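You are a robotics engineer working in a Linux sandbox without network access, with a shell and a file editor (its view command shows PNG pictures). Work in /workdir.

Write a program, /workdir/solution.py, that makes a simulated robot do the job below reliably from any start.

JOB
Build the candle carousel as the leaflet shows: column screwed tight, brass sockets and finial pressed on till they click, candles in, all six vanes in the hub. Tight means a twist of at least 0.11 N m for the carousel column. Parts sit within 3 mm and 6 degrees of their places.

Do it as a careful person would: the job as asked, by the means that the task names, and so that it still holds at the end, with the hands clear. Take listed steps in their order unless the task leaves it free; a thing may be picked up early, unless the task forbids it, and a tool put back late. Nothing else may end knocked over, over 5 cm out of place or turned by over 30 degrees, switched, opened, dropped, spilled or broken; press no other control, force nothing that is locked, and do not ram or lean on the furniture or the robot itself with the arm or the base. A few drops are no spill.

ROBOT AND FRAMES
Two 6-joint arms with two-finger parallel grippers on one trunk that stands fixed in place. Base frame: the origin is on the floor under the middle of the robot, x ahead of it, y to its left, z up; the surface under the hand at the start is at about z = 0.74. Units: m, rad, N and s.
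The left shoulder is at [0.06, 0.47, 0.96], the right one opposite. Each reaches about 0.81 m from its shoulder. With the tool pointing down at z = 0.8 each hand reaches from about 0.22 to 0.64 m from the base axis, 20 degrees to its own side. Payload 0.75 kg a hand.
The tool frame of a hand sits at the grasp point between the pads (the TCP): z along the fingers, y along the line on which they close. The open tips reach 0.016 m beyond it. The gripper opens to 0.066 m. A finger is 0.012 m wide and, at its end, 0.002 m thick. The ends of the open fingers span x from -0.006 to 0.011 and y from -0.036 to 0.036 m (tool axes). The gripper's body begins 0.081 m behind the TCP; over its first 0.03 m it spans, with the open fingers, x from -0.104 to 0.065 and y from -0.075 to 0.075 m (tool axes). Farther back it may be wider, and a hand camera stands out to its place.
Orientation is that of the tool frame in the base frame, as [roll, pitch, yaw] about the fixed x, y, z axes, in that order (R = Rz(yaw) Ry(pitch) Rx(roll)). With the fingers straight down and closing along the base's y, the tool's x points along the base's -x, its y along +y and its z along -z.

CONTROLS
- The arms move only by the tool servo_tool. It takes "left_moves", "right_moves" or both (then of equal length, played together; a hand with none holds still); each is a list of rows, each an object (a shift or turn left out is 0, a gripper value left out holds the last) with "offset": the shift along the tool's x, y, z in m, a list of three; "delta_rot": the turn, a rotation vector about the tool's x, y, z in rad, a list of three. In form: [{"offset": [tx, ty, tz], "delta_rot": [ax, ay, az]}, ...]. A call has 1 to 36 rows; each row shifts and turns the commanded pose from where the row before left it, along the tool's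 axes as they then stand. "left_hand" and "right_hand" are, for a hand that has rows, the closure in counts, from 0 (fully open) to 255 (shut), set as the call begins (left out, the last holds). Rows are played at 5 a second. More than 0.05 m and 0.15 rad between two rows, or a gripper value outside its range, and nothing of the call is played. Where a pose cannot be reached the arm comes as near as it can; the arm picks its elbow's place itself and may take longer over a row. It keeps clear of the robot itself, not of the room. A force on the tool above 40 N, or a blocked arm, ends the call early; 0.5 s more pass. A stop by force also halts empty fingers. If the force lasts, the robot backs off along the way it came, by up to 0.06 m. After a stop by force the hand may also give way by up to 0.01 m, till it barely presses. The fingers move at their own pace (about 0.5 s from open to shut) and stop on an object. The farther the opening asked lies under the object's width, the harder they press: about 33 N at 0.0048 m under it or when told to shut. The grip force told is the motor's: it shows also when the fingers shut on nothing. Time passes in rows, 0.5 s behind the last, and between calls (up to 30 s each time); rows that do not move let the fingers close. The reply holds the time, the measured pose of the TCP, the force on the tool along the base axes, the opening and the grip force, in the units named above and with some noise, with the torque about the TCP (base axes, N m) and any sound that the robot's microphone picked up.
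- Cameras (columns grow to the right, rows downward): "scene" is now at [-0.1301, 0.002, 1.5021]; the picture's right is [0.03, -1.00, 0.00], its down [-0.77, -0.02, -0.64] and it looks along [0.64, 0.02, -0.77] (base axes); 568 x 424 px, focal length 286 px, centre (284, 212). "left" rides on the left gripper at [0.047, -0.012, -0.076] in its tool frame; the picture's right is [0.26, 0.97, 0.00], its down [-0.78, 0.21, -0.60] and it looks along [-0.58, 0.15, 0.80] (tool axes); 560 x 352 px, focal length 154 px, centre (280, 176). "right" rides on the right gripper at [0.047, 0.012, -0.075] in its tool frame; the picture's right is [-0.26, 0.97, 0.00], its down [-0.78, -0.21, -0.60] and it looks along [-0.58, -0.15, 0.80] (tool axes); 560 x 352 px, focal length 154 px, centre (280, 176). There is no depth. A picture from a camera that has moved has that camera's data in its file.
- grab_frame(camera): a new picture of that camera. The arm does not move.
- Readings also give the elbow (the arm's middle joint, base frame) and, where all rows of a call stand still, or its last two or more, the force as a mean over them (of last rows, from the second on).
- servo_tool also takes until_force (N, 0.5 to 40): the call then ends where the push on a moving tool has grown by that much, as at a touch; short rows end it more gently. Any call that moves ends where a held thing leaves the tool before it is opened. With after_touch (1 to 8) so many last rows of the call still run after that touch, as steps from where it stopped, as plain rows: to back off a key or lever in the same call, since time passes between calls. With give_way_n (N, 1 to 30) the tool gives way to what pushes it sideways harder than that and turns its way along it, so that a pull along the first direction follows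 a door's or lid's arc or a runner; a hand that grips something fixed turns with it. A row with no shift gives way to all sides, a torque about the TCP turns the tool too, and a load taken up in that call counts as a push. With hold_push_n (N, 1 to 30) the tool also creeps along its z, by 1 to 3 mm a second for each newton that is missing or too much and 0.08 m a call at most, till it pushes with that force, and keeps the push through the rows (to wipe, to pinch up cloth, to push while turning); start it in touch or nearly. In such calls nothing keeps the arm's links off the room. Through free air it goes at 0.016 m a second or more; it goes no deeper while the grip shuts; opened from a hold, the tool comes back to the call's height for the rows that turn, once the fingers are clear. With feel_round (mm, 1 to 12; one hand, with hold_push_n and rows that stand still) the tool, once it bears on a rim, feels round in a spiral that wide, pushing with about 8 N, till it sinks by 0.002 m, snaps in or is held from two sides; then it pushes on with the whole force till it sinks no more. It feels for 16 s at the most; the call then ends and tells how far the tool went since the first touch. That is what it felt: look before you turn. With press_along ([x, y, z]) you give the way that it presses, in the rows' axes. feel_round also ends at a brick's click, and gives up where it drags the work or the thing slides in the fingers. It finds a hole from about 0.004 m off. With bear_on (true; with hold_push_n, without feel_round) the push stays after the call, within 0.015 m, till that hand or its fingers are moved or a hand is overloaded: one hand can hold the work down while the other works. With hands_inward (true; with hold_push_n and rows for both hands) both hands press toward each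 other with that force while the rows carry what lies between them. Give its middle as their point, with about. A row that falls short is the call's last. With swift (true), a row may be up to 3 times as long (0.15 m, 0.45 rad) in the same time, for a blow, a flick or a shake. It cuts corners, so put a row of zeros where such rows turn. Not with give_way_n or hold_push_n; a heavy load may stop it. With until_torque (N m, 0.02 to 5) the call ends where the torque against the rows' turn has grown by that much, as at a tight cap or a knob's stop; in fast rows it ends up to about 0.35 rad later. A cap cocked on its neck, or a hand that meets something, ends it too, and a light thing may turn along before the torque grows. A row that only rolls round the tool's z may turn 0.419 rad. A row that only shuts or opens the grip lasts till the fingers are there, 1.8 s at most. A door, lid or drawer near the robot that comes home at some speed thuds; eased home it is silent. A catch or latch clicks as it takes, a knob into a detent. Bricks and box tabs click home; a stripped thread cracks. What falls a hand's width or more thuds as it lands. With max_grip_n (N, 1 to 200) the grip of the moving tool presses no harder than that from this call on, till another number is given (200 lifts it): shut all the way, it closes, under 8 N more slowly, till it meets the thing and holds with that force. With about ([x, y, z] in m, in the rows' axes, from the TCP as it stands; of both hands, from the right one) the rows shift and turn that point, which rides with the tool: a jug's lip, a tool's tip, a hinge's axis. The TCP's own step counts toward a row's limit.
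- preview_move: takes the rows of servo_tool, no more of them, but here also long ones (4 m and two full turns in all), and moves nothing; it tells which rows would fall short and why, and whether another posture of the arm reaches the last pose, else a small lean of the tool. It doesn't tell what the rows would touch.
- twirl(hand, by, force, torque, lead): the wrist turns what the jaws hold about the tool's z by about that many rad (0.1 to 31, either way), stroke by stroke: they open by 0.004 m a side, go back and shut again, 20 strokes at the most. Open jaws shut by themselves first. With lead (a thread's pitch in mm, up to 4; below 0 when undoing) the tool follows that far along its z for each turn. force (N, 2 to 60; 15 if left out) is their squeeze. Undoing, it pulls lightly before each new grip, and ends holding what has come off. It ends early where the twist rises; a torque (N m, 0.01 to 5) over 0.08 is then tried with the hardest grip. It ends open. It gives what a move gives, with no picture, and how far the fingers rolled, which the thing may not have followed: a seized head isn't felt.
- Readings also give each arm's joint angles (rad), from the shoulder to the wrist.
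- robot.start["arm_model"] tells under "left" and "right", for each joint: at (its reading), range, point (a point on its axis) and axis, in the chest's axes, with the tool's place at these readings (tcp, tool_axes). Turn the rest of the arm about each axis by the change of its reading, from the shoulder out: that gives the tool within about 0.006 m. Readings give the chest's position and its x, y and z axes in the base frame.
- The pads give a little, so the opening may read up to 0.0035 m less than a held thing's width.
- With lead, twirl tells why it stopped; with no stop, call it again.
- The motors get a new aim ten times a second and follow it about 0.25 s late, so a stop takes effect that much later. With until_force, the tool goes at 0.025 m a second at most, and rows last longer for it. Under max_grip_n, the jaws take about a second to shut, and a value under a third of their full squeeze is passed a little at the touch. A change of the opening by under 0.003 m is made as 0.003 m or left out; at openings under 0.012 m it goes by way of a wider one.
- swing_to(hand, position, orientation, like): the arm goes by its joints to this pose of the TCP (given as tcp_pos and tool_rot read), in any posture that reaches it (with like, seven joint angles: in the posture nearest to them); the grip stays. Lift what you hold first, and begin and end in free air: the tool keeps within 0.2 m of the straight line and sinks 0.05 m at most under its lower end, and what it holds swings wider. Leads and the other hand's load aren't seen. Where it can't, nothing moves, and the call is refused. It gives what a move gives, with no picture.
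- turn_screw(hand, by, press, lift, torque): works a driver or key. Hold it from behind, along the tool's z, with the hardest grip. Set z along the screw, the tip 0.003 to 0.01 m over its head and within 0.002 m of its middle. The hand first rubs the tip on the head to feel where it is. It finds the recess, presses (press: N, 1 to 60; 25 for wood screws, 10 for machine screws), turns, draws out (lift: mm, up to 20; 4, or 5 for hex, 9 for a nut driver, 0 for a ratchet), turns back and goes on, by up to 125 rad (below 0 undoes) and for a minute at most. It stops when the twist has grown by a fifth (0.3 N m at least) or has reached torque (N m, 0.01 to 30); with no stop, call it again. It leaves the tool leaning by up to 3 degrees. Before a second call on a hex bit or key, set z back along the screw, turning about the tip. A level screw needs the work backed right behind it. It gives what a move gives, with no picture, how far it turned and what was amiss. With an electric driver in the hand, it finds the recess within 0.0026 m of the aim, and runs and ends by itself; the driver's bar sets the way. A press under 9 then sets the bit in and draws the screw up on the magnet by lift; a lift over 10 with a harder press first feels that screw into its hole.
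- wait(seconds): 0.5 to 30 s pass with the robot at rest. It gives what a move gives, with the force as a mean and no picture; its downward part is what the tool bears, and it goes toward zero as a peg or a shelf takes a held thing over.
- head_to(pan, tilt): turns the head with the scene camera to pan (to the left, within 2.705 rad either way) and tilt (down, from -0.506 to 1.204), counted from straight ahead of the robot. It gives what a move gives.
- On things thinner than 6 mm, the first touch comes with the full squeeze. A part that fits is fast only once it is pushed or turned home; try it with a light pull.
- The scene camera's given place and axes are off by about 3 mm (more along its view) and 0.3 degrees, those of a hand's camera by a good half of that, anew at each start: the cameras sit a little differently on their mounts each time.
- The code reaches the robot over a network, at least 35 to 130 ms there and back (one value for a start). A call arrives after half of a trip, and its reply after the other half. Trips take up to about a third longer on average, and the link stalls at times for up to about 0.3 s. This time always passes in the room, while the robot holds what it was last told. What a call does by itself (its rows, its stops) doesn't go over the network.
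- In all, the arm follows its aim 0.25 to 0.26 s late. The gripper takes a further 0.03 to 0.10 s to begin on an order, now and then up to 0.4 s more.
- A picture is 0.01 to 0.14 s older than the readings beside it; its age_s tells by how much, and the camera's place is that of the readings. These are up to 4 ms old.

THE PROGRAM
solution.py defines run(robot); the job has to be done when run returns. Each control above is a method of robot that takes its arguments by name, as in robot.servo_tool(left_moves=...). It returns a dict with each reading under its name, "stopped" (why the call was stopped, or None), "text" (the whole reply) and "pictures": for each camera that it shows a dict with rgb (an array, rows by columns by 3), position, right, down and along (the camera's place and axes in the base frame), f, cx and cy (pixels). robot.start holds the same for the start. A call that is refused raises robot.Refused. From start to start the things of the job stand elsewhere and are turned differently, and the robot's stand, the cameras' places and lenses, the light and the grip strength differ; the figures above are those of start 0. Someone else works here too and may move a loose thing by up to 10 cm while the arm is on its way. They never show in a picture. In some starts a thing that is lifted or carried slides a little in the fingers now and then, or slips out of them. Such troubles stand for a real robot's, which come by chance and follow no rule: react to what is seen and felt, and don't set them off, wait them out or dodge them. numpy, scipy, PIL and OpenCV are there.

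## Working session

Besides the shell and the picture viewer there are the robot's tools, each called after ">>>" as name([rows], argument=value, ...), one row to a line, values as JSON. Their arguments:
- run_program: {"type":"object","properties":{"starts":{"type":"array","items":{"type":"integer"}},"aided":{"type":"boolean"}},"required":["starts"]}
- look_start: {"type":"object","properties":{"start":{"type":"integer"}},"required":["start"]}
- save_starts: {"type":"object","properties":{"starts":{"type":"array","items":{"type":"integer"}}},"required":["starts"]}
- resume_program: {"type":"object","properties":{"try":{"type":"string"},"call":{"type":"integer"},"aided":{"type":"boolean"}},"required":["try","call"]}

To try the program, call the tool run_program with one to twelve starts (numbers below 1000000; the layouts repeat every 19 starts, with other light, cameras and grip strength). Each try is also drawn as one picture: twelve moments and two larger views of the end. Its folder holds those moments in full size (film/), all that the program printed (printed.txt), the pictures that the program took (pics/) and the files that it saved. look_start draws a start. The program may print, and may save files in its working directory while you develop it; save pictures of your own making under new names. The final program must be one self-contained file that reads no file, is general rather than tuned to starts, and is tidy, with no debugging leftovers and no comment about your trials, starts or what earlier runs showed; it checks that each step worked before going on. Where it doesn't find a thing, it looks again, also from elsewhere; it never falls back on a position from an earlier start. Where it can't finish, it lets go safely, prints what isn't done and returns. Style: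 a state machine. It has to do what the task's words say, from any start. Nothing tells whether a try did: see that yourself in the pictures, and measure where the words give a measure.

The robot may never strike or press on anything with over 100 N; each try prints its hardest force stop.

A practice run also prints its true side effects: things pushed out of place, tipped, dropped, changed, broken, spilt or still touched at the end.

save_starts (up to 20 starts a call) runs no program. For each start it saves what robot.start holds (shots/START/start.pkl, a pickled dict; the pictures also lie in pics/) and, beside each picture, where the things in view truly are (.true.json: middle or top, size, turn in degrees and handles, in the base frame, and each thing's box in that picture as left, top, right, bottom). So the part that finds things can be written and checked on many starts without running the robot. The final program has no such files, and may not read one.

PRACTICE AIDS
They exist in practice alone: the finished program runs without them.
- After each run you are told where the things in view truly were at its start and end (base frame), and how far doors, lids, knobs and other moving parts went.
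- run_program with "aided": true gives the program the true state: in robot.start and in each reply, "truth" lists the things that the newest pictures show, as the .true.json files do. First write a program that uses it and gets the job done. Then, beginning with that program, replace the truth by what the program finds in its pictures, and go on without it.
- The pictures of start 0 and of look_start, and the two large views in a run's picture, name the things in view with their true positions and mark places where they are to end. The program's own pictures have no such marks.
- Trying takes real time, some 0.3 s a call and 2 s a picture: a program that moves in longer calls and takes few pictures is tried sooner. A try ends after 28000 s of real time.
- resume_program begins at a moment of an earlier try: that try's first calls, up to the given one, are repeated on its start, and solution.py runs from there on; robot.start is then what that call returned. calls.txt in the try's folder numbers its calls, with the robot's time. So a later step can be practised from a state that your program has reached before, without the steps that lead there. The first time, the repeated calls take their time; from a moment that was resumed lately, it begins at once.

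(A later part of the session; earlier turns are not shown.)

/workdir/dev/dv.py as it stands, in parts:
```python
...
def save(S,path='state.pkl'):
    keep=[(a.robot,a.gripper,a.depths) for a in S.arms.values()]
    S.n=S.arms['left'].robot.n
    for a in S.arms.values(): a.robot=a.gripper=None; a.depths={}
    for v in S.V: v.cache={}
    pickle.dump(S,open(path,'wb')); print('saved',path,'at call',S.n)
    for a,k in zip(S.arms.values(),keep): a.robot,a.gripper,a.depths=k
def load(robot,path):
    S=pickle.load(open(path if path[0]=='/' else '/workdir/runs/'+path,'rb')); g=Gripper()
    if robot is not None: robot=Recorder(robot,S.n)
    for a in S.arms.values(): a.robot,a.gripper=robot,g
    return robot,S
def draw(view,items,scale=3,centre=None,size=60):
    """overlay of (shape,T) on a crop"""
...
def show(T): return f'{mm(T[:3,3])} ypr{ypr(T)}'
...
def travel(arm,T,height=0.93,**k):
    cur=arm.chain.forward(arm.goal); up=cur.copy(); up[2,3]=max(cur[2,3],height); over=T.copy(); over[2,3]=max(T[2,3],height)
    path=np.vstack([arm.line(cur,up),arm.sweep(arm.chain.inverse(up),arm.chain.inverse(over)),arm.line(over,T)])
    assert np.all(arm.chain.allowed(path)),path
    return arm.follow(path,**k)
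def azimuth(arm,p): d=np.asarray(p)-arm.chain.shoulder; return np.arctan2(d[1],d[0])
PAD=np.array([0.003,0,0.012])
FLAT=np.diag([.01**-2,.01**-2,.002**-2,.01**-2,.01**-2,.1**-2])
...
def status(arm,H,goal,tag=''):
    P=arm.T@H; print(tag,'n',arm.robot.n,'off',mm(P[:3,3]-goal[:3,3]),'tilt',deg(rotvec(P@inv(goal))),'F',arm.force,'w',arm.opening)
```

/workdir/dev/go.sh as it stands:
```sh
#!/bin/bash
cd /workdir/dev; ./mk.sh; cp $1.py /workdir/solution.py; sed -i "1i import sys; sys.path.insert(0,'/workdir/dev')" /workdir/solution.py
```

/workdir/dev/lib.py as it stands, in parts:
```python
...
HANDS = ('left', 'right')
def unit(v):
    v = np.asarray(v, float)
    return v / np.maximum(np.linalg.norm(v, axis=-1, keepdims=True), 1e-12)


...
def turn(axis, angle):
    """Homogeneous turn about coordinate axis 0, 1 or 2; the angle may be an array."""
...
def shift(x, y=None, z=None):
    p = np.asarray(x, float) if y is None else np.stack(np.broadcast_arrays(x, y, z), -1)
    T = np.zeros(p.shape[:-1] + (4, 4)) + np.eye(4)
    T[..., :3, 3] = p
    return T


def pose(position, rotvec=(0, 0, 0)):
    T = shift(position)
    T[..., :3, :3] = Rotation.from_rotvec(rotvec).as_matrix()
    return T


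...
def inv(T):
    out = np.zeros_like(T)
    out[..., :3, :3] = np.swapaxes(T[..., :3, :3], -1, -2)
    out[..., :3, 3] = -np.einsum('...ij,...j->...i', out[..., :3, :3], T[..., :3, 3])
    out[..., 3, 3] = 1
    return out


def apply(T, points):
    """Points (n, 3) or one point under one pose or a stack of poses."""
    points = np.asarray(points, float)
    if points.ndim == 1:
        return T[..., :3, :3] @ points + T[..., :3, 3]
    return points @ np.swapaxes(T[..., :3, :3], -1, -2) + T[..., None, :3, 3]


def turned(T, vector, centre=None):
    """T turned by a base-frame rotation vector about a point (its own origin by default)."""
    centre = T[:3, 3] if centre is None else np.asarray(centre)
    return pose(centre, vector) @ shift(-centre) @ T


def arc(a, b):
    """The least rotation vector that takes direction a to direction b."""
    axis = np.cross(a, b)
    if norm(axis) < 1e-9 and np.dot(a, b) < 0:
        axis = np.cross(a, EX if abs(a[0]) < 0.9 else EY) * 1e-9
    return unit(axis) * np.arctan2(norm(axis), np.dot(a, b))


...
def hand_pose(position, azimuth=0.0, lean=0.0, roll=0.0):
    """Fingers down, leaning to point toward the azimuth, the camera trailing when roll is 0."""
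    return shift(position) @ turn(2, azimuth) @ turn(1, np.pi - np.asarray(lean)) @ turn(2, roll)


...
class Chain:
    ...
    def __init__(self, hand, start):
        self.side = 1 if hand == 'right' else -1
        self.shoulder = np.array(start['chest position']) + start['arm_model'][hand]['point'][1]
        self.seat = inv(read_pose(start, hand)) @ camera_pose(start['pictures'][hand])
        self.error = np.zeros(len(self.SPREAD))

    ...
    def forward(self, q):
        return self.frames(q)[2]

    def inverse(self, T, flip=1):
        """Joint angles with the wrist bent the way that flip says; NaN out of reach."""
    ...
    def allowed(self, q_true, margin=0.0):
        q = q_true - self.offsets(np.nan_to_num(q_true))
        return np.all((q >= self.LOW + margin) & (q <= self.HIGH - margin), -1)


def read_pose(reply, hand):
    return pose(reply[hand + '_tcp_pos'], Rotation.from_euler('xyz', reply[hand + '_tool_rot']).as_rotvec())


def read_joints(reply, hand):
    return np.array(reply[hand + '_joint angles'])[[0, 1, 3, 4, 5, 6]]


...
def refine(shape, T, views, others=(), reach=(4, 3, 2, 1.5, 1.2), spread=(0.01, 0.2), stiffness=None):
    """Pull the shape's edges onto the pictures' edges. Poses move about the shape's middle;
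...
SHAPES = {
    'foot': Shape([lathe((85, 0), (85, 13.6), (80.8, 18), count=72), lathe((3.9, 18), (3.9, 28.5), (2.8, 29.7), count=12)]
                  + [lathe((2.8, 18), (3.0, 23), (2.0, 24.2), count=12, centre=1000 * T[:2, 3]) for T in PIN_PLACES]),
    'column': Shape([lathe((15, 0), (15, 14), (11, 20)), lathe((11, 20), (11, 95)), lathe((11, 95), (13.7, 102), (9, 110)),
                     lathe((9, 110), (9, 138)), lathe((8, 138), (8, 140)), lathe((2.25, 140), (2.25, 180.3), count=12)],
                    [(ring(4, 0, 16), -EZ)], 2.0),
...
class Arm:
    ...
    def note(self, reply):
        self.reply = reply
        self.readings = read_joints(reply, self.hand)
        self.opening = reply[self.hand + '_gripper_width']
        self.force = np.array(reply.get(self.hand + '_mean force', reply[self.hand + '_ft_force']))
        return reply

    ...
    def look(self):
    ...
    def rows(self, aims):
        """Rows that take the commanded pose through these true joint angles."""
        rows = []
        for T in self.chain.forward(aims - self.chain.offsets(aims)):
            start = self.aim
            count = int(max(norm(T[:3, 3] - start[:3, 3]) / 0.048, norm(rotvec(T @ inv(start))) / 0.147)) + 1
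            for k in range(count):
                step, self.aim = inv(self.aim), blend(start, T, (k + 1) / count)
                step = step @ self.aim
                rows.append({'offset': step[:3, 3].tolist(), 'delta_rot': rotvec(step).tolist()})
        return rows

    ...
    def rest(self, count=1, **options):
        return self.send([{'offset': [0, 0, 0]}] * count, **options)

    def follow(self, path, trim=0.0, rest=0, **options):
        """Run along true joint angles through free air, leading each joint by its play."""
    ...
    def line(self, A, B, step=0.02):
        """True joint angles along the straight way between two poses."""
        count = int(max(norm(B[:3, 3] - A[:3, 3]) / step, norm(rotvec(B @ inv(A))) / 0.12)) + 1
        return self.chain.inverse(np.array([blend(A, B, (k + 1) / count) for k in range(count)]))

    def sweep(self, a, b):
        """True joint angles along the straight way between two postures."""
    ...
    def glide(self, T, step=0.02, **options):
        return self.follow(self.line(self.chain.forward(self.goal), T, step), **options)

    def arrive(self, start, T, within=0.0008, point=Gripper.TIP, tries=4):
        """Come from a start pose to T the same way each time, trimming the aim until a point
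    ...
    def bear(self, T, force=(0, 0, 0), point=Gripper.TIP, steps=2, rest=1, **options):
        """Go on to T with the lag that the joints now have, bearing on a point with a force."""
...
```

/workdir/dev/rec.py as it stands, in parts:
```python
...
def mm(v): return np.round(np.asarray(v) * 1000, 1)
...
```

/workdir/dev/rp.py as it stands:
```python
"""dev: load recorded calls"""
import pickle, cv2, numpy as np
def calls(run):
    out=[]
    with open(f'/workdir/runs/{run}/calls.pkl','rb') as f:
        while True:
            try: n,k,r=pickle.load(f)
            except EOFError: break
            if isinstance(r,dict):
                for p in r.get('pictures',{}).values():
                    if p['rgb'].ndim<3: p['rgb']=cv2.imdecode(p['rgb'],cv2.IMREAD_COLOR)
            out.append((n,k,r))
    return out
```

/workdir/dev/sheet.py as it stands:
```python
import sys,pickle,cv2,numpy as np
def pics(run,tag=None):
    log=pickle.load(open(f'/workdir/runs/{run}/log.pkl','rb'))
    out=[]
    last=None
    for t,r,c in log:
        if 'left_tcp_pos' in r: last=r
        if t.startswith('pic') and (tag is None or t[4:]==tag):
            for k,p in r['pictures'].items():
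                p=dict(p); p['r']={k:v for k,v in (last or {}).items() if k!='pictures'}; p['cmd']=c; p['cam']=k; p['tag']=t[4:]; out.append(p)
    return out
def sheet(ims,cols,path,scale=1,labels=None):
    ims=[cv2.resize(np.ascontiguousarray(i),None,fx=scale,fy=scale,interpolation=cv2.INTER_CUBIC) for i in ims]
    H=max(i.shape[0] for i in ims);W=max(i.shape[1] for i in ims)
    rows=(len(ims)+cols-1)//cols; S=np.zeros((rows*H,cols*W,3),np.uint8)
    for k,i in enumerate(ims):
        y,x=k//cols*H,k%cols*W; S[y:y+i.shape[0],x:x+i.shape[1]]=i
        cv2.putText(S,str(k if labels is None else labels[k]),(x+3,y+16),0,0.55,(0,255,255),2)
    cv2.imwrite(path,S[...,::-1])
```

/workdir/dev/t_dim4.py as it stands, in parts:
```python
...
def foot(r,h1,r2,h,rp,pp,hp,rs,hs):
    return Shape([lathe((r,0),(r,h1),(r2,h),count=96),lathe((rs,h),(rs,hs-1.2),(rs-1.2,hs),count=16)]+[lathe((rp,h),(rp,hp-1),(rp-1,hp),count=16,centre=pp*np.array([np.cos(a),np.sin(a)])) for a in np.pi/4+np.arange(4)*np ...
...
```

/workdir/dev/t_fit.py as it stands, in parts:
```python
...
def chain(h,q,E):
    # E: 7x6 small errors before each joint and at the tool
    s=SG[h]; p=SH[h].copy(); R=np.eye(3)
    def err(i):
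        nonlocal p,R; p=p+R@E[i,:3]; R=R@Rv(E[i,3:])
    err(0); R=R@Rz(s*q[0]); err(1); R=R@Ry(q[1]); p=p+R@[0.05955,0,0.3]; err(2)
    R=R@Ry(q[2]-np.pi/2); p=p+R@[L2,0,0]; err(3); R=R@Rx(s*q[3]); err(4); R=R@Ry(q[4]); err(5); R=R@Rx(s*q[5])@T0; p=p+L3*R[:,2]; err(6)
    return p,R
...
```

View /workdir/v/a.png

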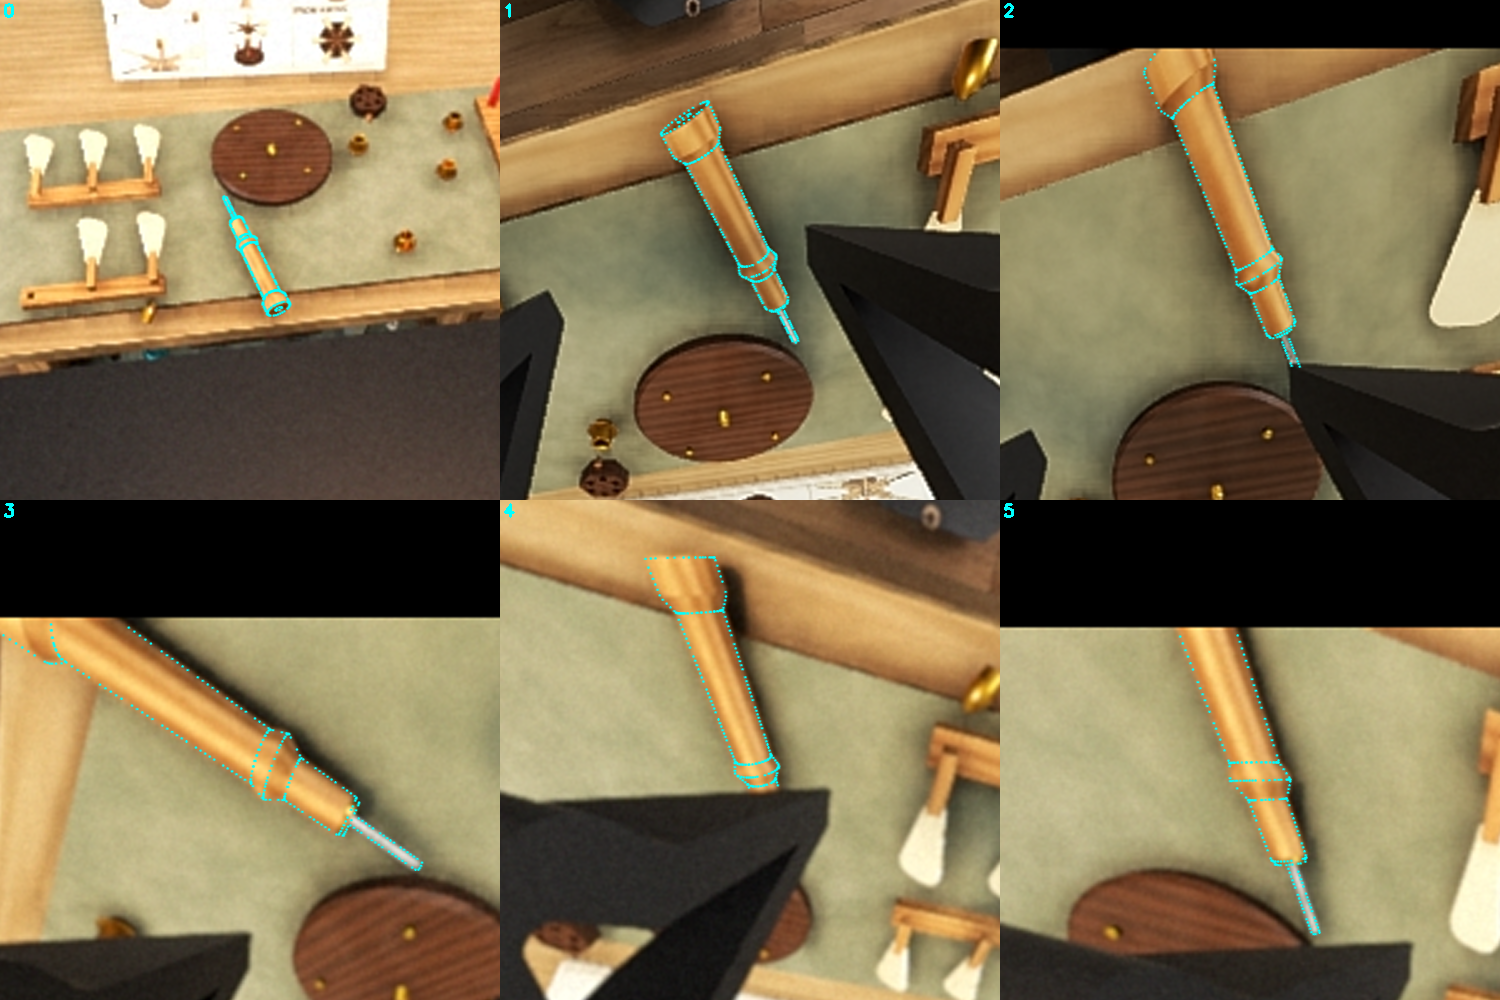

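```bash
cd /workdir/dev; cat > p2.py <<'E'
from dv import *
def run(robot):
    robot,S=load(robot,'010_start6/state.pkl'); arm=S.arms['right']; sh=SHAPES['column']
    S.foot=shift(.5049,-.0889,.7514)
    T=shift(.2605,-.0666,.7608)@turn(2,np.radians(16))@turn(1,np.radians(87.8))
    W=hand_pose(apply(T,[0,0,0.08]),np.radians(16),-0.45,0)@shift(-PAD+[0,0,.003]); G=inv(T)@W
    travel(arm,W@shift(0,0,-0.06),rest=2,opening=0.055); v1=arm.look()
    f=refine(sh,T,[v1]+[v for v in S.V if v.camera==arm.hand]); print(show(f.T),f.score)
    T2=turned(T,arc(T[:3,2],f.T[:3,2])); T2[:3,3]=f.T[:3,3]; W=T2@G
    print('miss',mm(arm.arrive(W@shift(0,0,-0.03),W,0.001)))
    arm.rest(5,opening=0); print('width',arm.opening)
    H=inv(arm.T)@T2
    arm.glide(shift(0,0,0.12)@W,rest=2); v2=arm.look()
    f=refine(sh,arm.T@H,[v2],spread=(0.002,0.05)); print('held',show(H),'->',show(inv(arm.T)@f.T),f.score); H=inv(arm.T)@f.T
    ims=[draw(v1,[(sh,T2)],2,size=100),draw(v2,[(sh,f.T)],2,size=100)]
    goal=S.foot@shift(0,0,.018)@turn(2,np.radians(45)); W=goal@inv(H); V=[]
    travel(arm,shift(0,0,0.06)@W,height=0.96,rest=2); V.append(arm.look())
    f=refine(sh,arm.T@H,V,spread=(0.002,0.05)); print('held',show(H),'->',show(inv(arm.T)@f.T),f.score); H=inv(arm.T)@f.T
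    ims.append(draw(V[-1],[(sh,f.T),(SHAPES['foot'],S.foot)],2,size=100))
    f=refine(SHAPES['foot'],S.foot,V+[v for v in S.V if v.camera=='right'],stiffness=FLAT); print('foot',show(f.T),f.score); S.foot=shift(f.T[:3,3])
    goal=S.foot@shift(0,0,.018)@turn(2,np.radians(45)); W=goal@inv(H)
    print('miss',mm(arm.arrive(shift(0,0,0.04)@W,shift(0,0,0.016)@W,0.0005,H[:3,3])))
    V.append(arm.look()); status(arm,H,goal)
    ims.append(draw(V[-1],[(sh,arm.T@H),(SHAPES['foot'],S.foot)],4,goal[:3,3],size=50))
    S.H=H; S.W=W; S.goal=goal; save(S,'hover.pkl')
    for z in (0.012,0.009,0.006,0.003,0.0):
        arm.bear(shift(0,0,z)@W,point=H[:3,3],rest=3); status(arm,H,goal,z)
    v=arm.look(); f=refine(sh,arm.T@H,[v],spread=(0.002,0.05)); print('rel',show(inv(goal)@f.T),f.score)
    ims.append(draw(v,[(sh,f.T),(SHAPES['foot'],S.foot)],4,goal[:3,3],size=50))
    save(S,'on.pkl')
    for a in (-0.3,-0.6):
        arm.glide(turned(W,[0,0,a],goal[:3,3]),rest=2); status(arm,H,goal,a)
    v=arm.look(); f=refine(sh,arm.T@H,[v],spread=(0.002,0.05)); print('rel',show(inv(goal)@f.T),f.score)
    ims.append(draw(v,[(sh,f.T),(SHAPES['foot'],S.foot)],4,goal[:3,3],size=50))
    sheet(ims,3,'a.png')
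    save(S)
E
./go.sh p2
```

```text
(no output)
```

>>> resume_program(try="010_start6", call=55)

```text
start 6: the program crashed; ended at 83 s after 0 calls; force stops 0; side effects: none; picture: runs/012_start6/film.png
truly, at the start (base frame, m): carousel foot middle [0.503, -0.09, 0.766], turned -90.0 degrees; chime candle middle [0.343, -0.42, 0.79], turned -90.0 degrees; chime candle middle [0.413, -0.42, 0.79], turned -90.0 degrees; chime candle middle [0.483, -0.42, 0.79], turned -90.0 degrees; chime candle middle [0.553, -0.42, 0.79], turned -90.0 degrees; fan hub middle [0.587, -0.244, 0.761], turned 42.0 degrees; fan vane middle [0.42, 0.387, 0.746], turned 9.0 degrees; fan vane middle [0.363, 0.155, 0.764], turned 0.0 degrees; fan vane middle [0.363, 0.08, 0.764], turned 0.0 degrees; fan vane middle [0.518, 0.23, 0.764], turned 0.0 degrees; fan vane middle [0.518, 0.155, 0.764], turned 0.0 degrees; fan vane middle [0.518, 0.08, 0.764], turned 0.0 degrees; carousel column middle [0.346, -0.043, 0.764], turned 117.0 degrees; candle socket middle [0.335, -0.241, 0.763], turned -124.0 degrees; candle socket middle [0.444, -0.325, 0.763], turned 83.0 degrees; candle socket middle [0.504, -0.213, 0.763], turned -119.0 degrees
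truly, at the end (base frame, m): carousel foot middle [0.503, -0.09, 0.766], turned -90.0 degrees; chime candle middle [0.343, -0.42, 0.79], turned -90.0 degrees; chime candle middle [0.413, -0.42, 0.79], turned -90.0 degrees; chime candle middle [0.483, -0.42, 0.79], turned -90.0 degrees; chime candle middle [0.553, -0.42, 0.79], turned -90.0 degrees; fan hub middle [0.587, -0.244, 0.761], turned 42.0 degrees; fan vane middle [0.42, 0.387, 0.746], turned 9.0 degrees; fan vane middle [0.363, 0.155, 0.764], turned 0.0 degrees; fan vane middle [0.363, 0.08, 0.764], turned 0.0 degrees; fan vane middle [0.518, 0.23, 0.764], turned 0.0 degrees; fan vane middle [0.518, 0.155, 0.764], turned 0.0 degrees; fan vane middle [0.518, 0.08, 0.764], turned 0.0 degrees; carousel column middle [0.346, -0.043, 0.764], turned 117.0 degrees; candle socket middle [0.335, -0.241, 0.763], turned -124.0 degrees; candle socket middle [0.444, -0.325, 0.763], turned 83.0 degrees; candle socket middle [0.504, -0.213, 0.763], turned -119.0 degrees
  r = _umath_linalg.det(a, signature=signature)
Traceback (most recent call last):
  File "solution.py", line 8, in run
    travel(arm,W@shift(0,0,-0.06),rest=2,opening=0.055); v1=arm.look()
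    ~~~~~~^^^^^^^^^^^^^^^^^^^^^^^^^^^^^^^^^^^^^^^^^^^^^
  File "/workdir/dev/dv.py", line 43, in travel
    path=np.vstack([arm.line(cur,up),arm.sweep(arm.chain.inverse(up),arm.chain.inverse(over)),arm.line(over,T)])
                                     ~~~~~~~~~^^^^^^^^^^^^^^^^^^^^^^^^^^^^^^^^^^^^^^^^^^^^^^^
  File "/workdir/dev/lib.py", line 751, in sweep
    cost = np.maximum(norm(np.diff(T[:, :3, 3], axis=0)) / 0.04, norm(rotvec(T[1:] @ inv(T[:-1]))) / 0.135)
                                                                      ~~~~~~^^^^^^^^^^^^^^^^^^^^^
  File "/workdir/dev/lib.py", line 55, in rotvec
    return Rotation.from_matrix(T[..., :3, :3]).as_rotvec()
           ~~~~~~~~~~~~~~~~~~~~^^^^^^^^^^^^^^^^
  File "scipy/spatial/transform/_rotation.pyx", line 1159, in scipy.spatial.transform._rotation.Rotation.from_matrix
numpy.linalg.LinAlgError: SVD did not converge
```

```bash
cd /workdir/dev; cat >> dv.py <<'E'
def raised(arm,T,height):
    for inward in (0,.01,.02,.04,.06,.1):
        U=T.copy(); dz=max(0,height-T[2,3]); U[2,3]+=dz; U[:2,3]+=unit((arm.chain.shoulder-T[:3,3])[:2])*inward
        q=arm.chain.inverse(U)
        if arm.chain.allowed(q) and q[2]>0.45: return U
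    return T
def travel(arm,T,height=0.93,**k):
    cur=arm.chain.forward(arm.goal); up=raised(arm,cur,height); over=raised(arm,T,height)
    path=np.vstack([arm.line(cur,up),arm.sweep(arm.chain.inverse(up),arm.chain.inverse(over)),arm.line(over,T)])
    assert np.all(arm.chain.allowed(path)),path
    return arm.follow(path,**k)
class Fake:
    """kinematics only"""
    class Refused(Exception): pass
    def __init__(s,path):
        S=pickle.load(open('/workdir/runs/'+path,'rb')); s.arms=S.arms; s.pic=calls('010_start6')[0][2]['pictures']
        s.start=dict(S.arms['left'].reply); s.r={}; s.T={}
        for h,a in S.arms.items(): s.r.update({k:v for k,v in a.reply.items() if k.startswith(h)}); s.T[h]=a.aim
        s.r.update(t=0,text='',stopped=None,pictures={})
    def put(s,h):
        c=s.arms[h].chain; q=c.inverse(s.T[h]); assert np.all(np.isfinite(q)) and np.all(q>c.LOW-.06) and np.all(q<c.HIGH+.06),q
        s.r.update({h+'_tcp_pos':s.T[h][:3,3].tolist(),h+'_tool_rot':Rotation.from_matrix(s.T[h][:3,:3]).as_euler('xyz').tolist(),h+'_joint angles':np.insert(q,2,0).tolist()})
    def servo_tool(s,**k):
        for h in HANDS:
            for row in k.get(h+'_moves',[]): s.T[h]=s.T[h]@pose(row.get('offset',[0,0,0]),row.get('delta_rot',[0,0,0])); s.put(h)
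        return dict(s.r)
    def swing_to(s,hand,position,orientation,like=None):
        s.T[hand]=pose(position,Rotation.from_euler('xyz',orientation).as_rotvec()); s.put(hand); return dict(s.r)
    def grab_frame(s,camera):
        p=dict(s.pic[camera]); p['rgb']=p['rgb']*0
        if camera!='scene':
            C=s.T[camera]@s.arms[camera].chain.seat; p.update(position=C[:3,3],right=C[:3,0],down=C[:3,1],along=C[:3,2])
        return {'pictures':{camera:p}}
    def __getattr__(s,name): return lambda **k: dict(s.r)
E
cat > dry.sh <<'E'
#!/bin/bash
cd /workdir/dev; ./go.sh $1; mkdir -p /tmp/dry; cd /tmp/dry; rm -f *
st=$(grep -o "load(robot,'[^']*'" /workdir/dev/$1.py | head -1 | cut -d"'" -f2)
python3 -c "
import runpy,sys
g=runpy.run_path('/workdir/solution.py'); g['run'](g['Fake']('$st')); print('DRY OK')" 2>&1 | tail -${2:-6}
E
chmod +x dry.sh; ./dry.sh p2
```

```text
 [ 0.8577  0.8903  0.714   0.255   1.9112  0.6183]
 [ 0.8588  0.9403  0.6767  0.2543  1.8986  0.616 ]
 [ 0.8598  0.996   0.6275  0.2542  1.8921  0.6154]
 [ 0.8609  1.0594  0.5617  0.2548  1.8941  0.6171]
 [ 0.8619  1.1363  0.468   0.2566  1.9101  0.6227]
 [ 0.8629  1.2592  0.2803  0.2635  1.9725  0.6416]]
```

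```bash
cd /workdir/dev; sed -i 's/np.radians(16),-0.45,0/np.radians(16),-0.25,0/' p2.py; ./dry.sh p2
```

```text
0.009 n 69 off [-0. -0.  9.] tilt [-0.  0. -0.] F [ 1.1 -0.6 -3.3] w 0.066
0.006 n 70 off [-0. -0.  6.] tilt [-0.  0. -0.] F [ 1.1 -0.6 -3.3] w 0.066
0.003 n 71 off [-0. -0.  3.] tilt [-0.  0. -0.] F [ 1.1 -0.6 -3.3] w 0.066
0.0 n 72 off [-0. -0. -0.] tilt [-0.  0. -0.] F [ 1.1 -0.6 -3.3] w 0.066
rel [-0.  0. -0.] ypr[-0.  0.  0.] 0.0
saved on.pkl at call 73
```

```bash
cd /workdir/dev; ./dry.sh p2 14
```

```text
width 0.066
held [79.7  0.  31.8] ypr[ 180.   -73.5 -180. ] -> [79.7  0.  31.8] ypr[ 180.   -73.5 -180. ] 0.0
held [79.7  0.  31.8] ypr[ 180.   -73.5 -180. ] -> [79.7  0.  31.8] ypr[ 180.   -73.5 -180. ] 0.0
foot [504.9 -88.9 751.7] ypr[-0.1  0.3 -0.4] 0.6951285905124136
miss [-0. -0. -0.]
 n 67 off [-0. -0. 16.] tilt [-0.  0. -0.] F [ 1.1 -0.6 -3.3] w 0.066
saved hover.pkl at call 67
0.012 n 68 off [-0. -0. 12.] tilt [-0.  0. -0.] F [ 1.1 -0.6 -3.3] w 0.066
0.009 n 69 off [-0. -0.  9.] tilt [-0.  0. -0.] F [ 1.1 -0.6 -3.3] w 0.066
0.006 n 70 off [-0. -0.  6.] tilt [-0.  0. -0.] F [ 1.1 -0.6 -3.3] w 0.066
0.003 n 71 off [-0. -0.  3.] tilt [-0.  0. -0.] F [ 1.1 -0.6 -3.3] w 0.066
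0.0 n 72 off [-0. -0. -0.] tilt [-0.  0. -0.] F [ 1.1 -0.6 -3.3] w 0.066
rel [-0.  0. -0.] ypr[-0.  0.  0.] 0.0
saved on.pkl at call 73
```

```bash
cd /workdir/dev; sed -i 's/python3 -c/python3 -u -c/' dry.sh; ./dry.sh p2 8
```

```text
  File "<string>", line 13, in call
  File "/workdir/dev/dv.py", line 92, in servo_tool
    for row in k.get(h+'_moves',[]): s.T[h]=s.T[h]@pose(row.get('offset',[0,0,0]),row.get('delta_rot',[0,0,0])); s.put(h)
                                                                                                                 ~~~~~^^^
  File "/workdir/dev/dv.py", line 88, in put
    c=s.arms[h].chain; q=c.inverse(s.T[h]); assert np.all(np.isfinite(q)) and np.all(q>c.LOW-.06) and np.all(q<c.HIGH+.06),q
                                                   ^^^^^^^^^^^^^^^^^^^^^^^^^^^^^^^^^^^^^^^^^^^^^^^^^^^^^^^^^^^^^^^^^^^^^^^
AssertionError: [ 0.7294  0.636   1.9438 -3.1135  0.7218  3.1411]
```

```bash
cd /workdir/dev; sed -i 's/turn(2,np.radians(45))/turn(2,np.radians(100))/g' p2.py; ./dry.sh p2 4
```

```text
-0.6 n 75 off [0.8 1.7 4.8] tilt [  0.3  -0.4 -34.3] F [ 1.1 -0.6 -3.3] w 0.066
rel [ 1.5 -1.1  4.8] ypr[-34.3  -0.4  -0.3] 0.0
saved state.pkl at call 76
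DRY OK
```

>>> resume_program(try="010_start6", call=55)

```text
start 6: the program ran to its end; ended at 123 s after 22 calls; force stops 0; side effects: cc column is still touched; picture: runs/013_start6/film.png
truly, at the start (base frame, m): carousel foot middle [0.503, -0.09, 0.766], turned -90.0 degrees; chime candle middle [0.343, -0.42, 0.79], turned -90.0 degrees; chime candle middle [0.413, -0.42, 0.79], turned -90.0 degrees; chime candle middle [0.483, -0.42, 0.79], turned -90.0 degrees; chime candle middle [0.553, -0.42, 0.79], turned -90.0 degrees; fan hub middle [0.587, -0.244, 0.761], turned 42.0 degrees; fan vane middle [0.42, 0.387, 0.746], turned 9.0 degrees; fan vane middle [0.363, 0.155, 0.764], turned 0.0 degrees; fan vane middle [0.363, 0.08, 0.764], turned 0.0 degrees; fan vane middle [0.518, 0.23, 0.764], turned 0.0 degrees; fan vane middle [0.518, 0.155, 0.764], turned 0.0 degrees; fan vane middle [0.518, 0.08, 0.764], turned 0.0 degrees; carousel column middle [0.346, -0.043, 0.764], turned 117.0 degrees; candle socket middle [0.335, -0.241, 0.763], turned -124.0 degrees; candle socket middle [0.444, -0.325, 0.763], turned 83.0 degrees; candle socket middle [0.504, -0.213, 0.763], turned -119.0 degrees
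truly, at the end (base frame, m): carousel foot middle [0.504, -0.089, 0.766], turned -90.0 degrees; chime candle middle [0.343, -0.42, 0.79], turned -90.0 degrees; chime candle middle [0.413, -0.42, 0.79], turned -90.0 degrees; chime candle middle [0.483, -0.42, 0.79], turned -90.0 degrees; fan vane middle [0.42, 0.387, 0.746], turned 9.0 degrees; fan vane middle [0.363, 0.155, 0.764], turned 0.0 degrees; fan vane middle [0.363, 0.08, 0.764], turned 0.0 degrees; fan vane middle [0.518, 0.23, 0.764], turned 0.0 degrees; fan vane middle [0.518, 0.155, 0.764], turned 0.0 degrees; fan vane middle [0.518, 0.08, 0.764], turned 0.0 degrees; carousel column middle [0.504, -0.089, 0.865], turned -125.0 degrees; candle socket middle [0.335, -0.241, 0.763], turned -124.0 degrees; candle socket middle [0.444, -0.325, 0.763], turned 83.0 degrees; candle socket middle [0.504, -0.213, 0.763], turned -119.0 degrees; brass finial middle [0.279, 0.089, 0.753], turned -179.0 degrees; candle carousel work board middle [0.448, -0.09, 0.753], turned -90.0 degrees
[260.7 -66.4 761. ] ypr[80.  85.8 64.2] 0.6194359415860089
miss [ 0.3  0.5 -0.4]
width 0.0205
held [80.1 -0.4 31.1] ypr[-178.6  -73.5  178.6] -> [79.9  0.5 30.5] ypr[-178.3  -73.8  178.4] 0.6114428872990227
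held [79.9  0.5 30.5] ypr[-178.3  -73.8  178.4] -> [79.3 -0.5 30.8] ypr[ 179.8  -73.8 -179.9] 0.6031965163386994
foot [504.9 -88.9 751.7] ypr[-0.1  0.3 -0.4] 0.6951285905124136
miss [ 0.1 -1.2 -1.6]
 n 68 off [ 0.1 -1.2 14.4] tilt [ 0.3 -0.1  0.1] F [-6.8 -2.9  1.4] w 0.0205
saved hover.pkl at call 68
0.012 n 69 off [ 1.   1.2 12. ] tilt [ 0.2 -0.3  0.1] F [-6.38 -3.    1.9 ] w 0.0205
0.009 n 70 off [ 1.2  1.6 11.9] tilt [0.1 0.1 0. ] F [-8.04 -4.31  3.9 ] w 0.0205
0.006 n 71 off [ 1.2  1.9 11.8] tilt [0.3 0.1 0. ] F [-7.35 -4.95  5.38] w 0.0205
0.003 n 72 off [ 1.7  3.4 11.4] tilt [ 0.4  0.  -0. ] F [-5.87 -4.27  6.68] w 0.0205
0.0 n 73 off [ 1.8  4.6 11.2] tilt [ 0.7  0.1 -0.1] F [-7.25 -4.14  8.22] w 0.0205
rel [ 2.4 -1.5 11.3] ypr[0.6 1.1 0.5] 0.5829969711379576
saved on.pkl at call 74
-0.3 n 75 off [1.5 2.1 3.8] tilt [  0.3  -0.3 -17.5] F [6.55 4.28 0.91] w 0.0205
-0.6 n 76 off [1.9 2.  3.8] tilt [  0.4  -0.4 -34.4] F [5.86 4.17 1.23] w 0.0205
rel [0.4 0.2 4.5] ypr[-33.8   0.7   0.2] 0.6460117895571553
saved state.pkl at call 77
```

View /workdir/runs/013_start6/a.png

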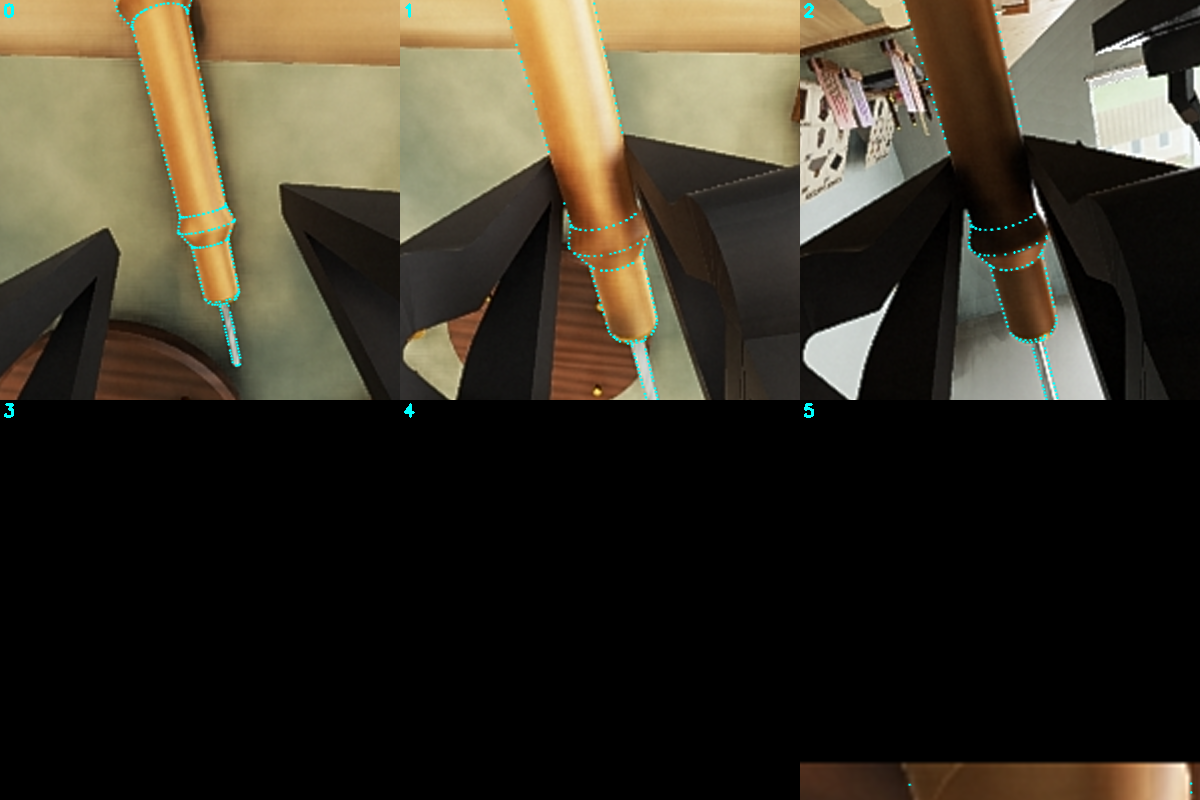

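View /workdir/runs/013_start6/film.png

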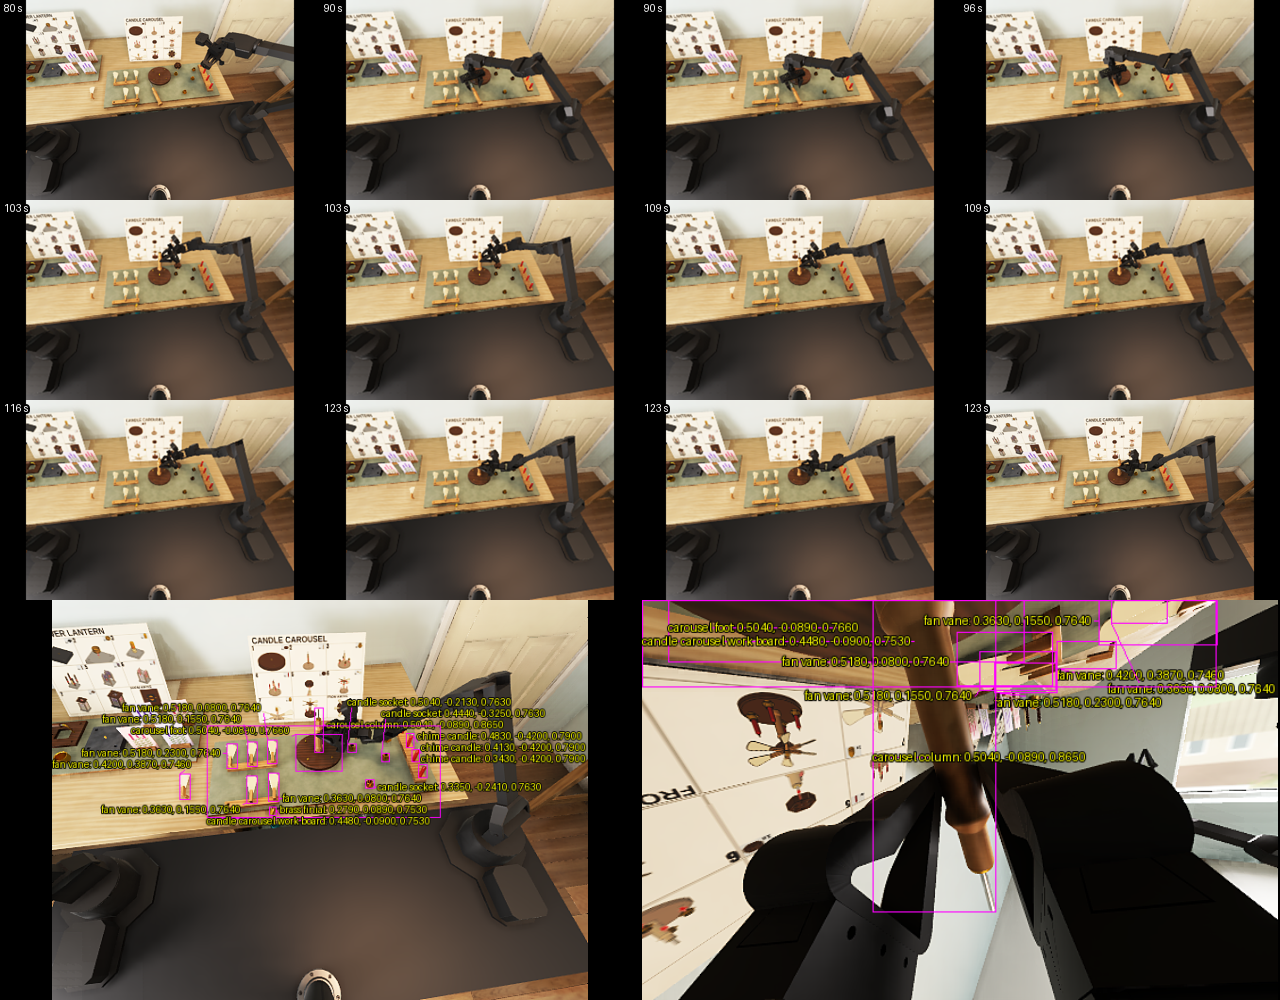

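```bash
cd /workdir/dev; cat >> dv.py <<'E'
def where(r,*names):
    for t in r.get('truth',[]) or []:
        if any(n in t['name'] for n in names): print('   truth',t['name'],t['centre'],'yaw',t['yaw'],'tilt',t['tilt'])
E
cat > p3.py <<'E'
from dv import *
def run(robot):
    robot,S=load(robot,'013_start6/state.pkl'); arm=S.arms['right']; sh=SHAPES['column']
    T=S.goal@shift(0,0,.005)
    arm.rest(3,opening=0.05); W=arm.chain.forward(arm.goal)
    arm.glide(W@shift(0,0,-0.05),rest=2); V=[arm.look()]
    az=azimuth(arm,T[:3,3]); W=hand_pose(apply(T,[0,0,.134]),az,0,0)
    q=arm.chain.inverse(W@shift(0,0,-.07)); print(q)
    U=shift(0,0,0.17)@arm.chain.forward(arm.goal); arm.glide(U)
    arm.follow(arm.sweep(arm.goal,q),rest=2); V.append(arm.look())
    f=refine(sh,T,V); print(show(f.T),f.score); T=f.T
    W=hand_pose(apply(T,[0,0,.134]),az,0,0)
    print('miss',mm(arm.arrive(W@shift(0,0,-0.03),W,0.0007)),show(arm.T))
    V.append(arm.look()); save(S,'top.pkl')
    for k in range(3):
        arm.note(robot.twirl(hand='right',by=6.28,force=15,torque=0.16,lead=1.25)); print(show(arm.T),arm.opening,arm.force,arm.reply['right_wrist_torque'],arm.reply['stopped'])
        V.append(arm.look()); f=refine(sh,T,V[-1:]); print('  col',show(f.T),f.score)
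        r=robot.grab_frame(camera='scene'); where(r,'column','foot')
    sheet([v.rgb for v in V],3,'a.png')
    save(S)
E
./dry.sh p3 3
```

```text
    raise LinAlgError("SVD did not converge")
numpy.linalg.LinAlgError: SVD did not converge
```

>>> resume_program(try="013_start6", call=77, aided=true)

```text
start 6: the program crashed; ended at 129 s after 4 calls; force stops 0; side effects: none; picture: runs/014_start6/film.png
truly, at the start (base frame, m): carousel foot middle [0.503, -0.09, 0.766], turned -90.0 degrees; chime candle middle [0.343, -0.42, 0.79], turned -90.0 degrees; chime candle middle [0.413, -0.42, 0.79], turned -90.0 degrees; chime candle middle [0.483, -0.42, 0.79], turned -90.0 degrees; chime candle middle [0.553, -0.42, 0.79], turned -90.0 degrees; fan hub middle [0.587, -0.244, 0.761], turned 42.0 degrees; fan vane middle [0.42, 0.387, 0.746], turned 9.0 degrees; fan vane middle [0.363, 0.155, 0.764], turned 0.0 degrees; fan vane middle [0.363, 0.08, 0.764], turned 0.0 degrees; fan vane middle [0.518, 0.23, 0.764], turned 0.0 degrees; fan vane middle [0.518, 0.155, 0.764], turned 0.0 degrees; fan vane middle [0.518, 0.08, 0.764], turned 0.0 degrees; carousel column middle [0.346, -0.043, 0.764], turned 117.0 degrees; candle socket middle [0.335, -0.241, 0.763], turned -124.0 degrees; candle socket middle [0.444, -0.325, 0.763], turned 83.0 degrees; candle socket middle [0.504, -0.213, 0.763], turned -119.0 degrees
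truly, at the end (base frame, m): carousel foot middle [0.504, -0.089, 0.766], turned -90.0 degrees; chime candle middle [0.343, -0.42, 0.79], turned -90.0 degrees; chime candle middle [0.413, -0.42, 0.79], turned -90.0 degrees; chime candle middle [0.483, -0.42, 0.79], turned -90.0 degrees; chime candle middle [0.553, -0.42, 0.79], turned -90.0 degrees; fan hub middle [0.587, -0.244, 0.761], turned 42.0 degrees; fan vane middle [0.42, 0.387, 0.746], turned 9.0 degrees; fan vane middle [0.363, 0.155, 0.764], turned 0.0 degrees; fan vane middle [0.363, 0.08, 0.764], turned 0.0 degrees; fan vane middle [0.518, 0.23, 0.764], turned 0.0 degrees; fan vane middle [0.518, 0.155, 0.764], turned 0.0 degrees; fan vane middle [0.518, 0.08, 0.764], turned 0.0 degrees; carousel column middle [0.504, -0.089, 0.865], turned -125.0 degrees; candle socket middle [0.335, -0.241, 0.763], turned -124.0 degrees; candle socket middle [0.444, -0.325, 0.763], turned 83.0 degrees; candle socket middle [0.504, -0.213, 0.763], turned -119.0 degrees
[0.7084    nan    nan    nan    nan    nan]
  r = _umath_linalg.det(a, signature=signature)
Traceback (most recent call last):
  File "solution.py", line 11, in run
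    arm.follow(arm.sweep(arm.goal,q),rest=2); V.append(arm.look())
               ~~~~~~~~~^^^^^^^^^^^^
  File "/workdir/dev/lib.py", line 751, in sweep
    cost = np.maximum(norm(np.diff(T[:, :3, 3], axis=0)) / 0.04, norm(rotvec(T[1:] @ inv(T[:-1]))) / 0.135)
                                                                      ~~~~~~^^^^^^^^^^^^^^^^^^^^^
  File "/workdir/dev/lib.py", line 55, in rotvec
    return Rotation.from_matrix(T[..., :3, :3]).as_rotvec()
           ~~~~~~~~~~~~~~~~~~~~^^^^^^^^^^^^^^^^
  File "scipy/spatial/transform/_rotation.pyx", line 1159, in scipy.spatial.transform._rotation.Rotation.from_matrix
numpy.linalg.LinAlgError: SVD did not converge
```

```bash
cd /workdir/dev; cat > p3.py <<'E'
from dv import *
def run(robot):
    robot,S=load(robot,'013_start6/state.pkl'); arm=S.arms['right']; sh=SHAPES['column']
    T=S.goal@shift(0,0,.005)
    arm.rest(3,opening=0.05); W=arm.chain.forward(arm.goal)
    arm.glide(W@shift(0,0,-0.05),rest=2); V=[arm.look()]
    az=azimuth(arm,T[:3,3]); W=hand_pose(apply(T,[0,0,.134]),az,0.4,0)
    q=arm.chain.inverse(W@shift(0,0,-.07)); print(q)
    U=shift(0,0,0.12)@arm.chain.forward(arm.goal); arm.glide(U)
    arm.follow(arm.sweep(arm.goal,q),rest=2); V.append(arm.look())
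    f=refine(sh,T,V); print(show(f.T),f.score); T=f.T
    W=hand_pose(apply(T,[0,0,.132]),az,0.04,0); print(arm.chain.inverse(W))
    print('miss',mm(arm.arrive(hand_pose(apply(T,[0,0,.15]),az,0.15,0),W,0.0007)),show(arm.T))
    V.append(arm.look()); save(S,'top.pkl')
    for k in range(3):
        arm.note(robot.twirl(hand='right',by=6.28,force=15,torque=0.16,lead=1.25)); print(show(arm.T),arm.opening,arm.force,arm.reply['right_wrist_torque'],arm.reply['stopped'])
        V.append(arm.look()); f=refine(sh,T,V[-1:]); print('  col',show(f.T),f.score)
        r=robot.grab_frame(camera='scene'); where(r,'column','foot')
    sheet([v.rgb for v in V],3,'a.png')
    save(S)
E
./dry.sh p3 20
```

```text
[ 0.7084  0.4517  1.2753  0.      1.0146 -0.    ]
[504.9 -88.9 774.7] ypr[100.   0.   0.] 0.0
[ 0.7084  0.9504  0.5522 -0.      1.599  -0.    ]
miss [-0. -0. -0.] [504.9 -88.9 906.7] ypr[-139.4    2.3  180. ]
saved top.pkl at call 86
[504.9 -88.9 906.7] ypr[-139.4    2.3  180. ] 0.0205 [5.86 4.17 1.23] [0.31, -0.09, 0.13] None
  col [504.9 -88.9 774.7] ypr[100.   0.   0.] 0.0
[504.9 -88.9 906.7] ypr[-139.4    2.3  180. ] 0.0205 [5.86 4.17 1.23] [0.31, -0.09, 0.13] None
  col [504.9 -88.9 774.7] ypr[100.   0.   0.] 0.0
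[504.9 -88.9 906.7] ypr[-139.4    2.3  180. ] 0.0205 [5.86 4.17 1.23] [0.31, -0.09, 0.13] None
  col [504.9 -88.9 774.7] ypr[100.   0.   0.] 0.0
saved state.pkl at call 95
DRY OK
```

>>> resume_program(try="013_start6", call=77, aided=true)

```text
start 6: the program ran to its end; ended at 298 s after 17 calls; force stops 0; side effects: none; picture: runs/015_start6/film.png
truly, at the start (base frame, m): carousel foot middle [0.503, -0.09, 0.766], turned -90.0 degrees; chime candle middle [0.343, -0.42, 0.79], turned -90.0 degrees; chime candle middle [0.413, -0.42, 0.79], turned -90.0 degrees; chime candle middle [0.483, -0.42, 0.79], turned -90.0 degrees; chime candle middle [0.553, -0.42, 0.79], turned -90.0 degrees; fan hub middle [0.587, -0.244, 0.761], turned 42.0 degrees; fan vane middle [0.42, 0.387, 0.746], turned 9.0 degrees; fan vane middle [0.363, 0.155, 0.764], turned 0.0 degrees; fan vane middle [0.363, 0.08, 0.764], turned 0.0 degrees; fan vane middle [0.518, 0.23, 0.764], turned 0.0 degrees; fan vane middle [0.518, 0.155, 0.764], turned 0.0 degrees; fan vane middle [0.518, 0.08, 0.764], turned 0.0 degrees; carousel column middle [0.346, -0.043, 0.764], turned 117.0 degrees; candle socket middle [0.335, -0.241, 0.763], turned -124.0 degrees; candle socket middle [0.444, -0.325, 0.763], turned 83.0 degrees; candle socket middle [0.504, -0.213, 0.763], turned -119.0 degrees
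truly, at the end (base frame, m): carousel foot middle [0.506, -0.09, 0.766], turned 171.0 degrees; chime candle middle [0.343, -0.42, 0.79], turned -90.0 degrees; chime candle middle [0.413, -0.42, 0.79], turned -90.0 degrees; chime candle middle [0.483, -0.42, 0.79], turned -90.0 degrees; fan hub middle [0.587, -0.244, 0.761], turned 42.0 degrees; fan vane middle [0.42, 0.387, 0.746], turned 9.0 degrees; fan vane middle [0.363, 0.155, 0.764], turned 0.0 degrees; fan vane middle [0.363, 0.08, 0.764], turned 0.0 degrees; fan vane middle [0.518, 0.23, 0.764], turned 0.0 degrees; fan vane middle [0.518, 0.155, 0.764], turned 0.0 degrees; fan vane middle [0.518, 0.08, 0.764], turned 0.0 degrees; carousel column middle [0.506, -0.09, 0.864], turned -47.0 degrees; candle socket middle [0.335, -0.241, 0.763], turned -124.0 degrees; candle socket middle [0.444, -0.325, 0.763], turned 83.0 degrees; candle socket middle [0.504, -0.213, 0.763], turned -119.0 degrees; candle socket middle [0.53, -0.357, 0.763], turned 118.0 degrees
[ 0.7084  0.4517  1.2753  0.      1.0146 -0.    ]
[505.3 -87.7 774. ] ypr[97.3  0.   0.1] 0.6519804757551707
[ 0.7093  0.9632  0.5296 -0.      1.6087  0.0009]
miss [ 0.5 -0.2  1.4] [506.1 -87.9 907.4] ypr[-139.5    2.5  179.9]
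saved top.pkl at call 85
   [86 twirl t=210.7] fingers rolled: 2.635 | strokes: 4
[507.7 -88.1 875. ] ypr[  46.3   -1.5 -179.4] 0.0655 [ 0.33  0.52 -0.35] [-0.02, -0.01, -0.01] None
  col [507.7 -89.7 776. ] ypr[97.9  1.2 -0. ] 0.33733531701416664
   truth carousel foot [0.505, -0.091, 0.766] yaw 175.0 tilt 0
   truth carousel column [0.505, -0.091, 0.864] yaw 57.0 tilt 0
   [89 twirl t=237.7] fingers rolled: 0.052 | strokes: 3 | stopped: the arm has no room for the strokes
[509.8 -91.1 888.4] ypr[  45.9   -1.5 -179.3] 0.0255 [-6.7 -4.5 -2.8] [0.11, -0.12, 0.02] the arm has no room for the strokes
  col [504.7 -90.3 774.1] ypr[95.2  0.8  0.3] 0.1563543045242364
   truth carousel foot [0.506, -0.094, 0.769] yaw 174.0 tilt 0
   truth carousel column [0.506, -0.094, 0.867] yaw 55.0 tilt 0
   [92 twirl t=297.6] stopped: the force on the tool changed by as much as was asked; the commanded pose is now the measured one | fingers rolled: 1.798 | strokes: 2
[509.1 -92.2 881.1] ypr[ 141.    -1.3 -179.1] 0.0655 [ 2.4  3.4 -0.3] [0.04, -0.11, -0.03] the force on the tool changed by as much as was asked; the commanded pose is now the measured one
  col [508.6 -88.8 773.4] ypr[98.9  0.2 -0.7] 0.43229454828157093
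   truth carousel foot [0.506, -0.09, 0.766] yaw 171.0 tilt 0
   truth carousel column [0.506, -0.09, 0.864] yaw -47.0 tilt 0
saved state.pkl at call 94
```

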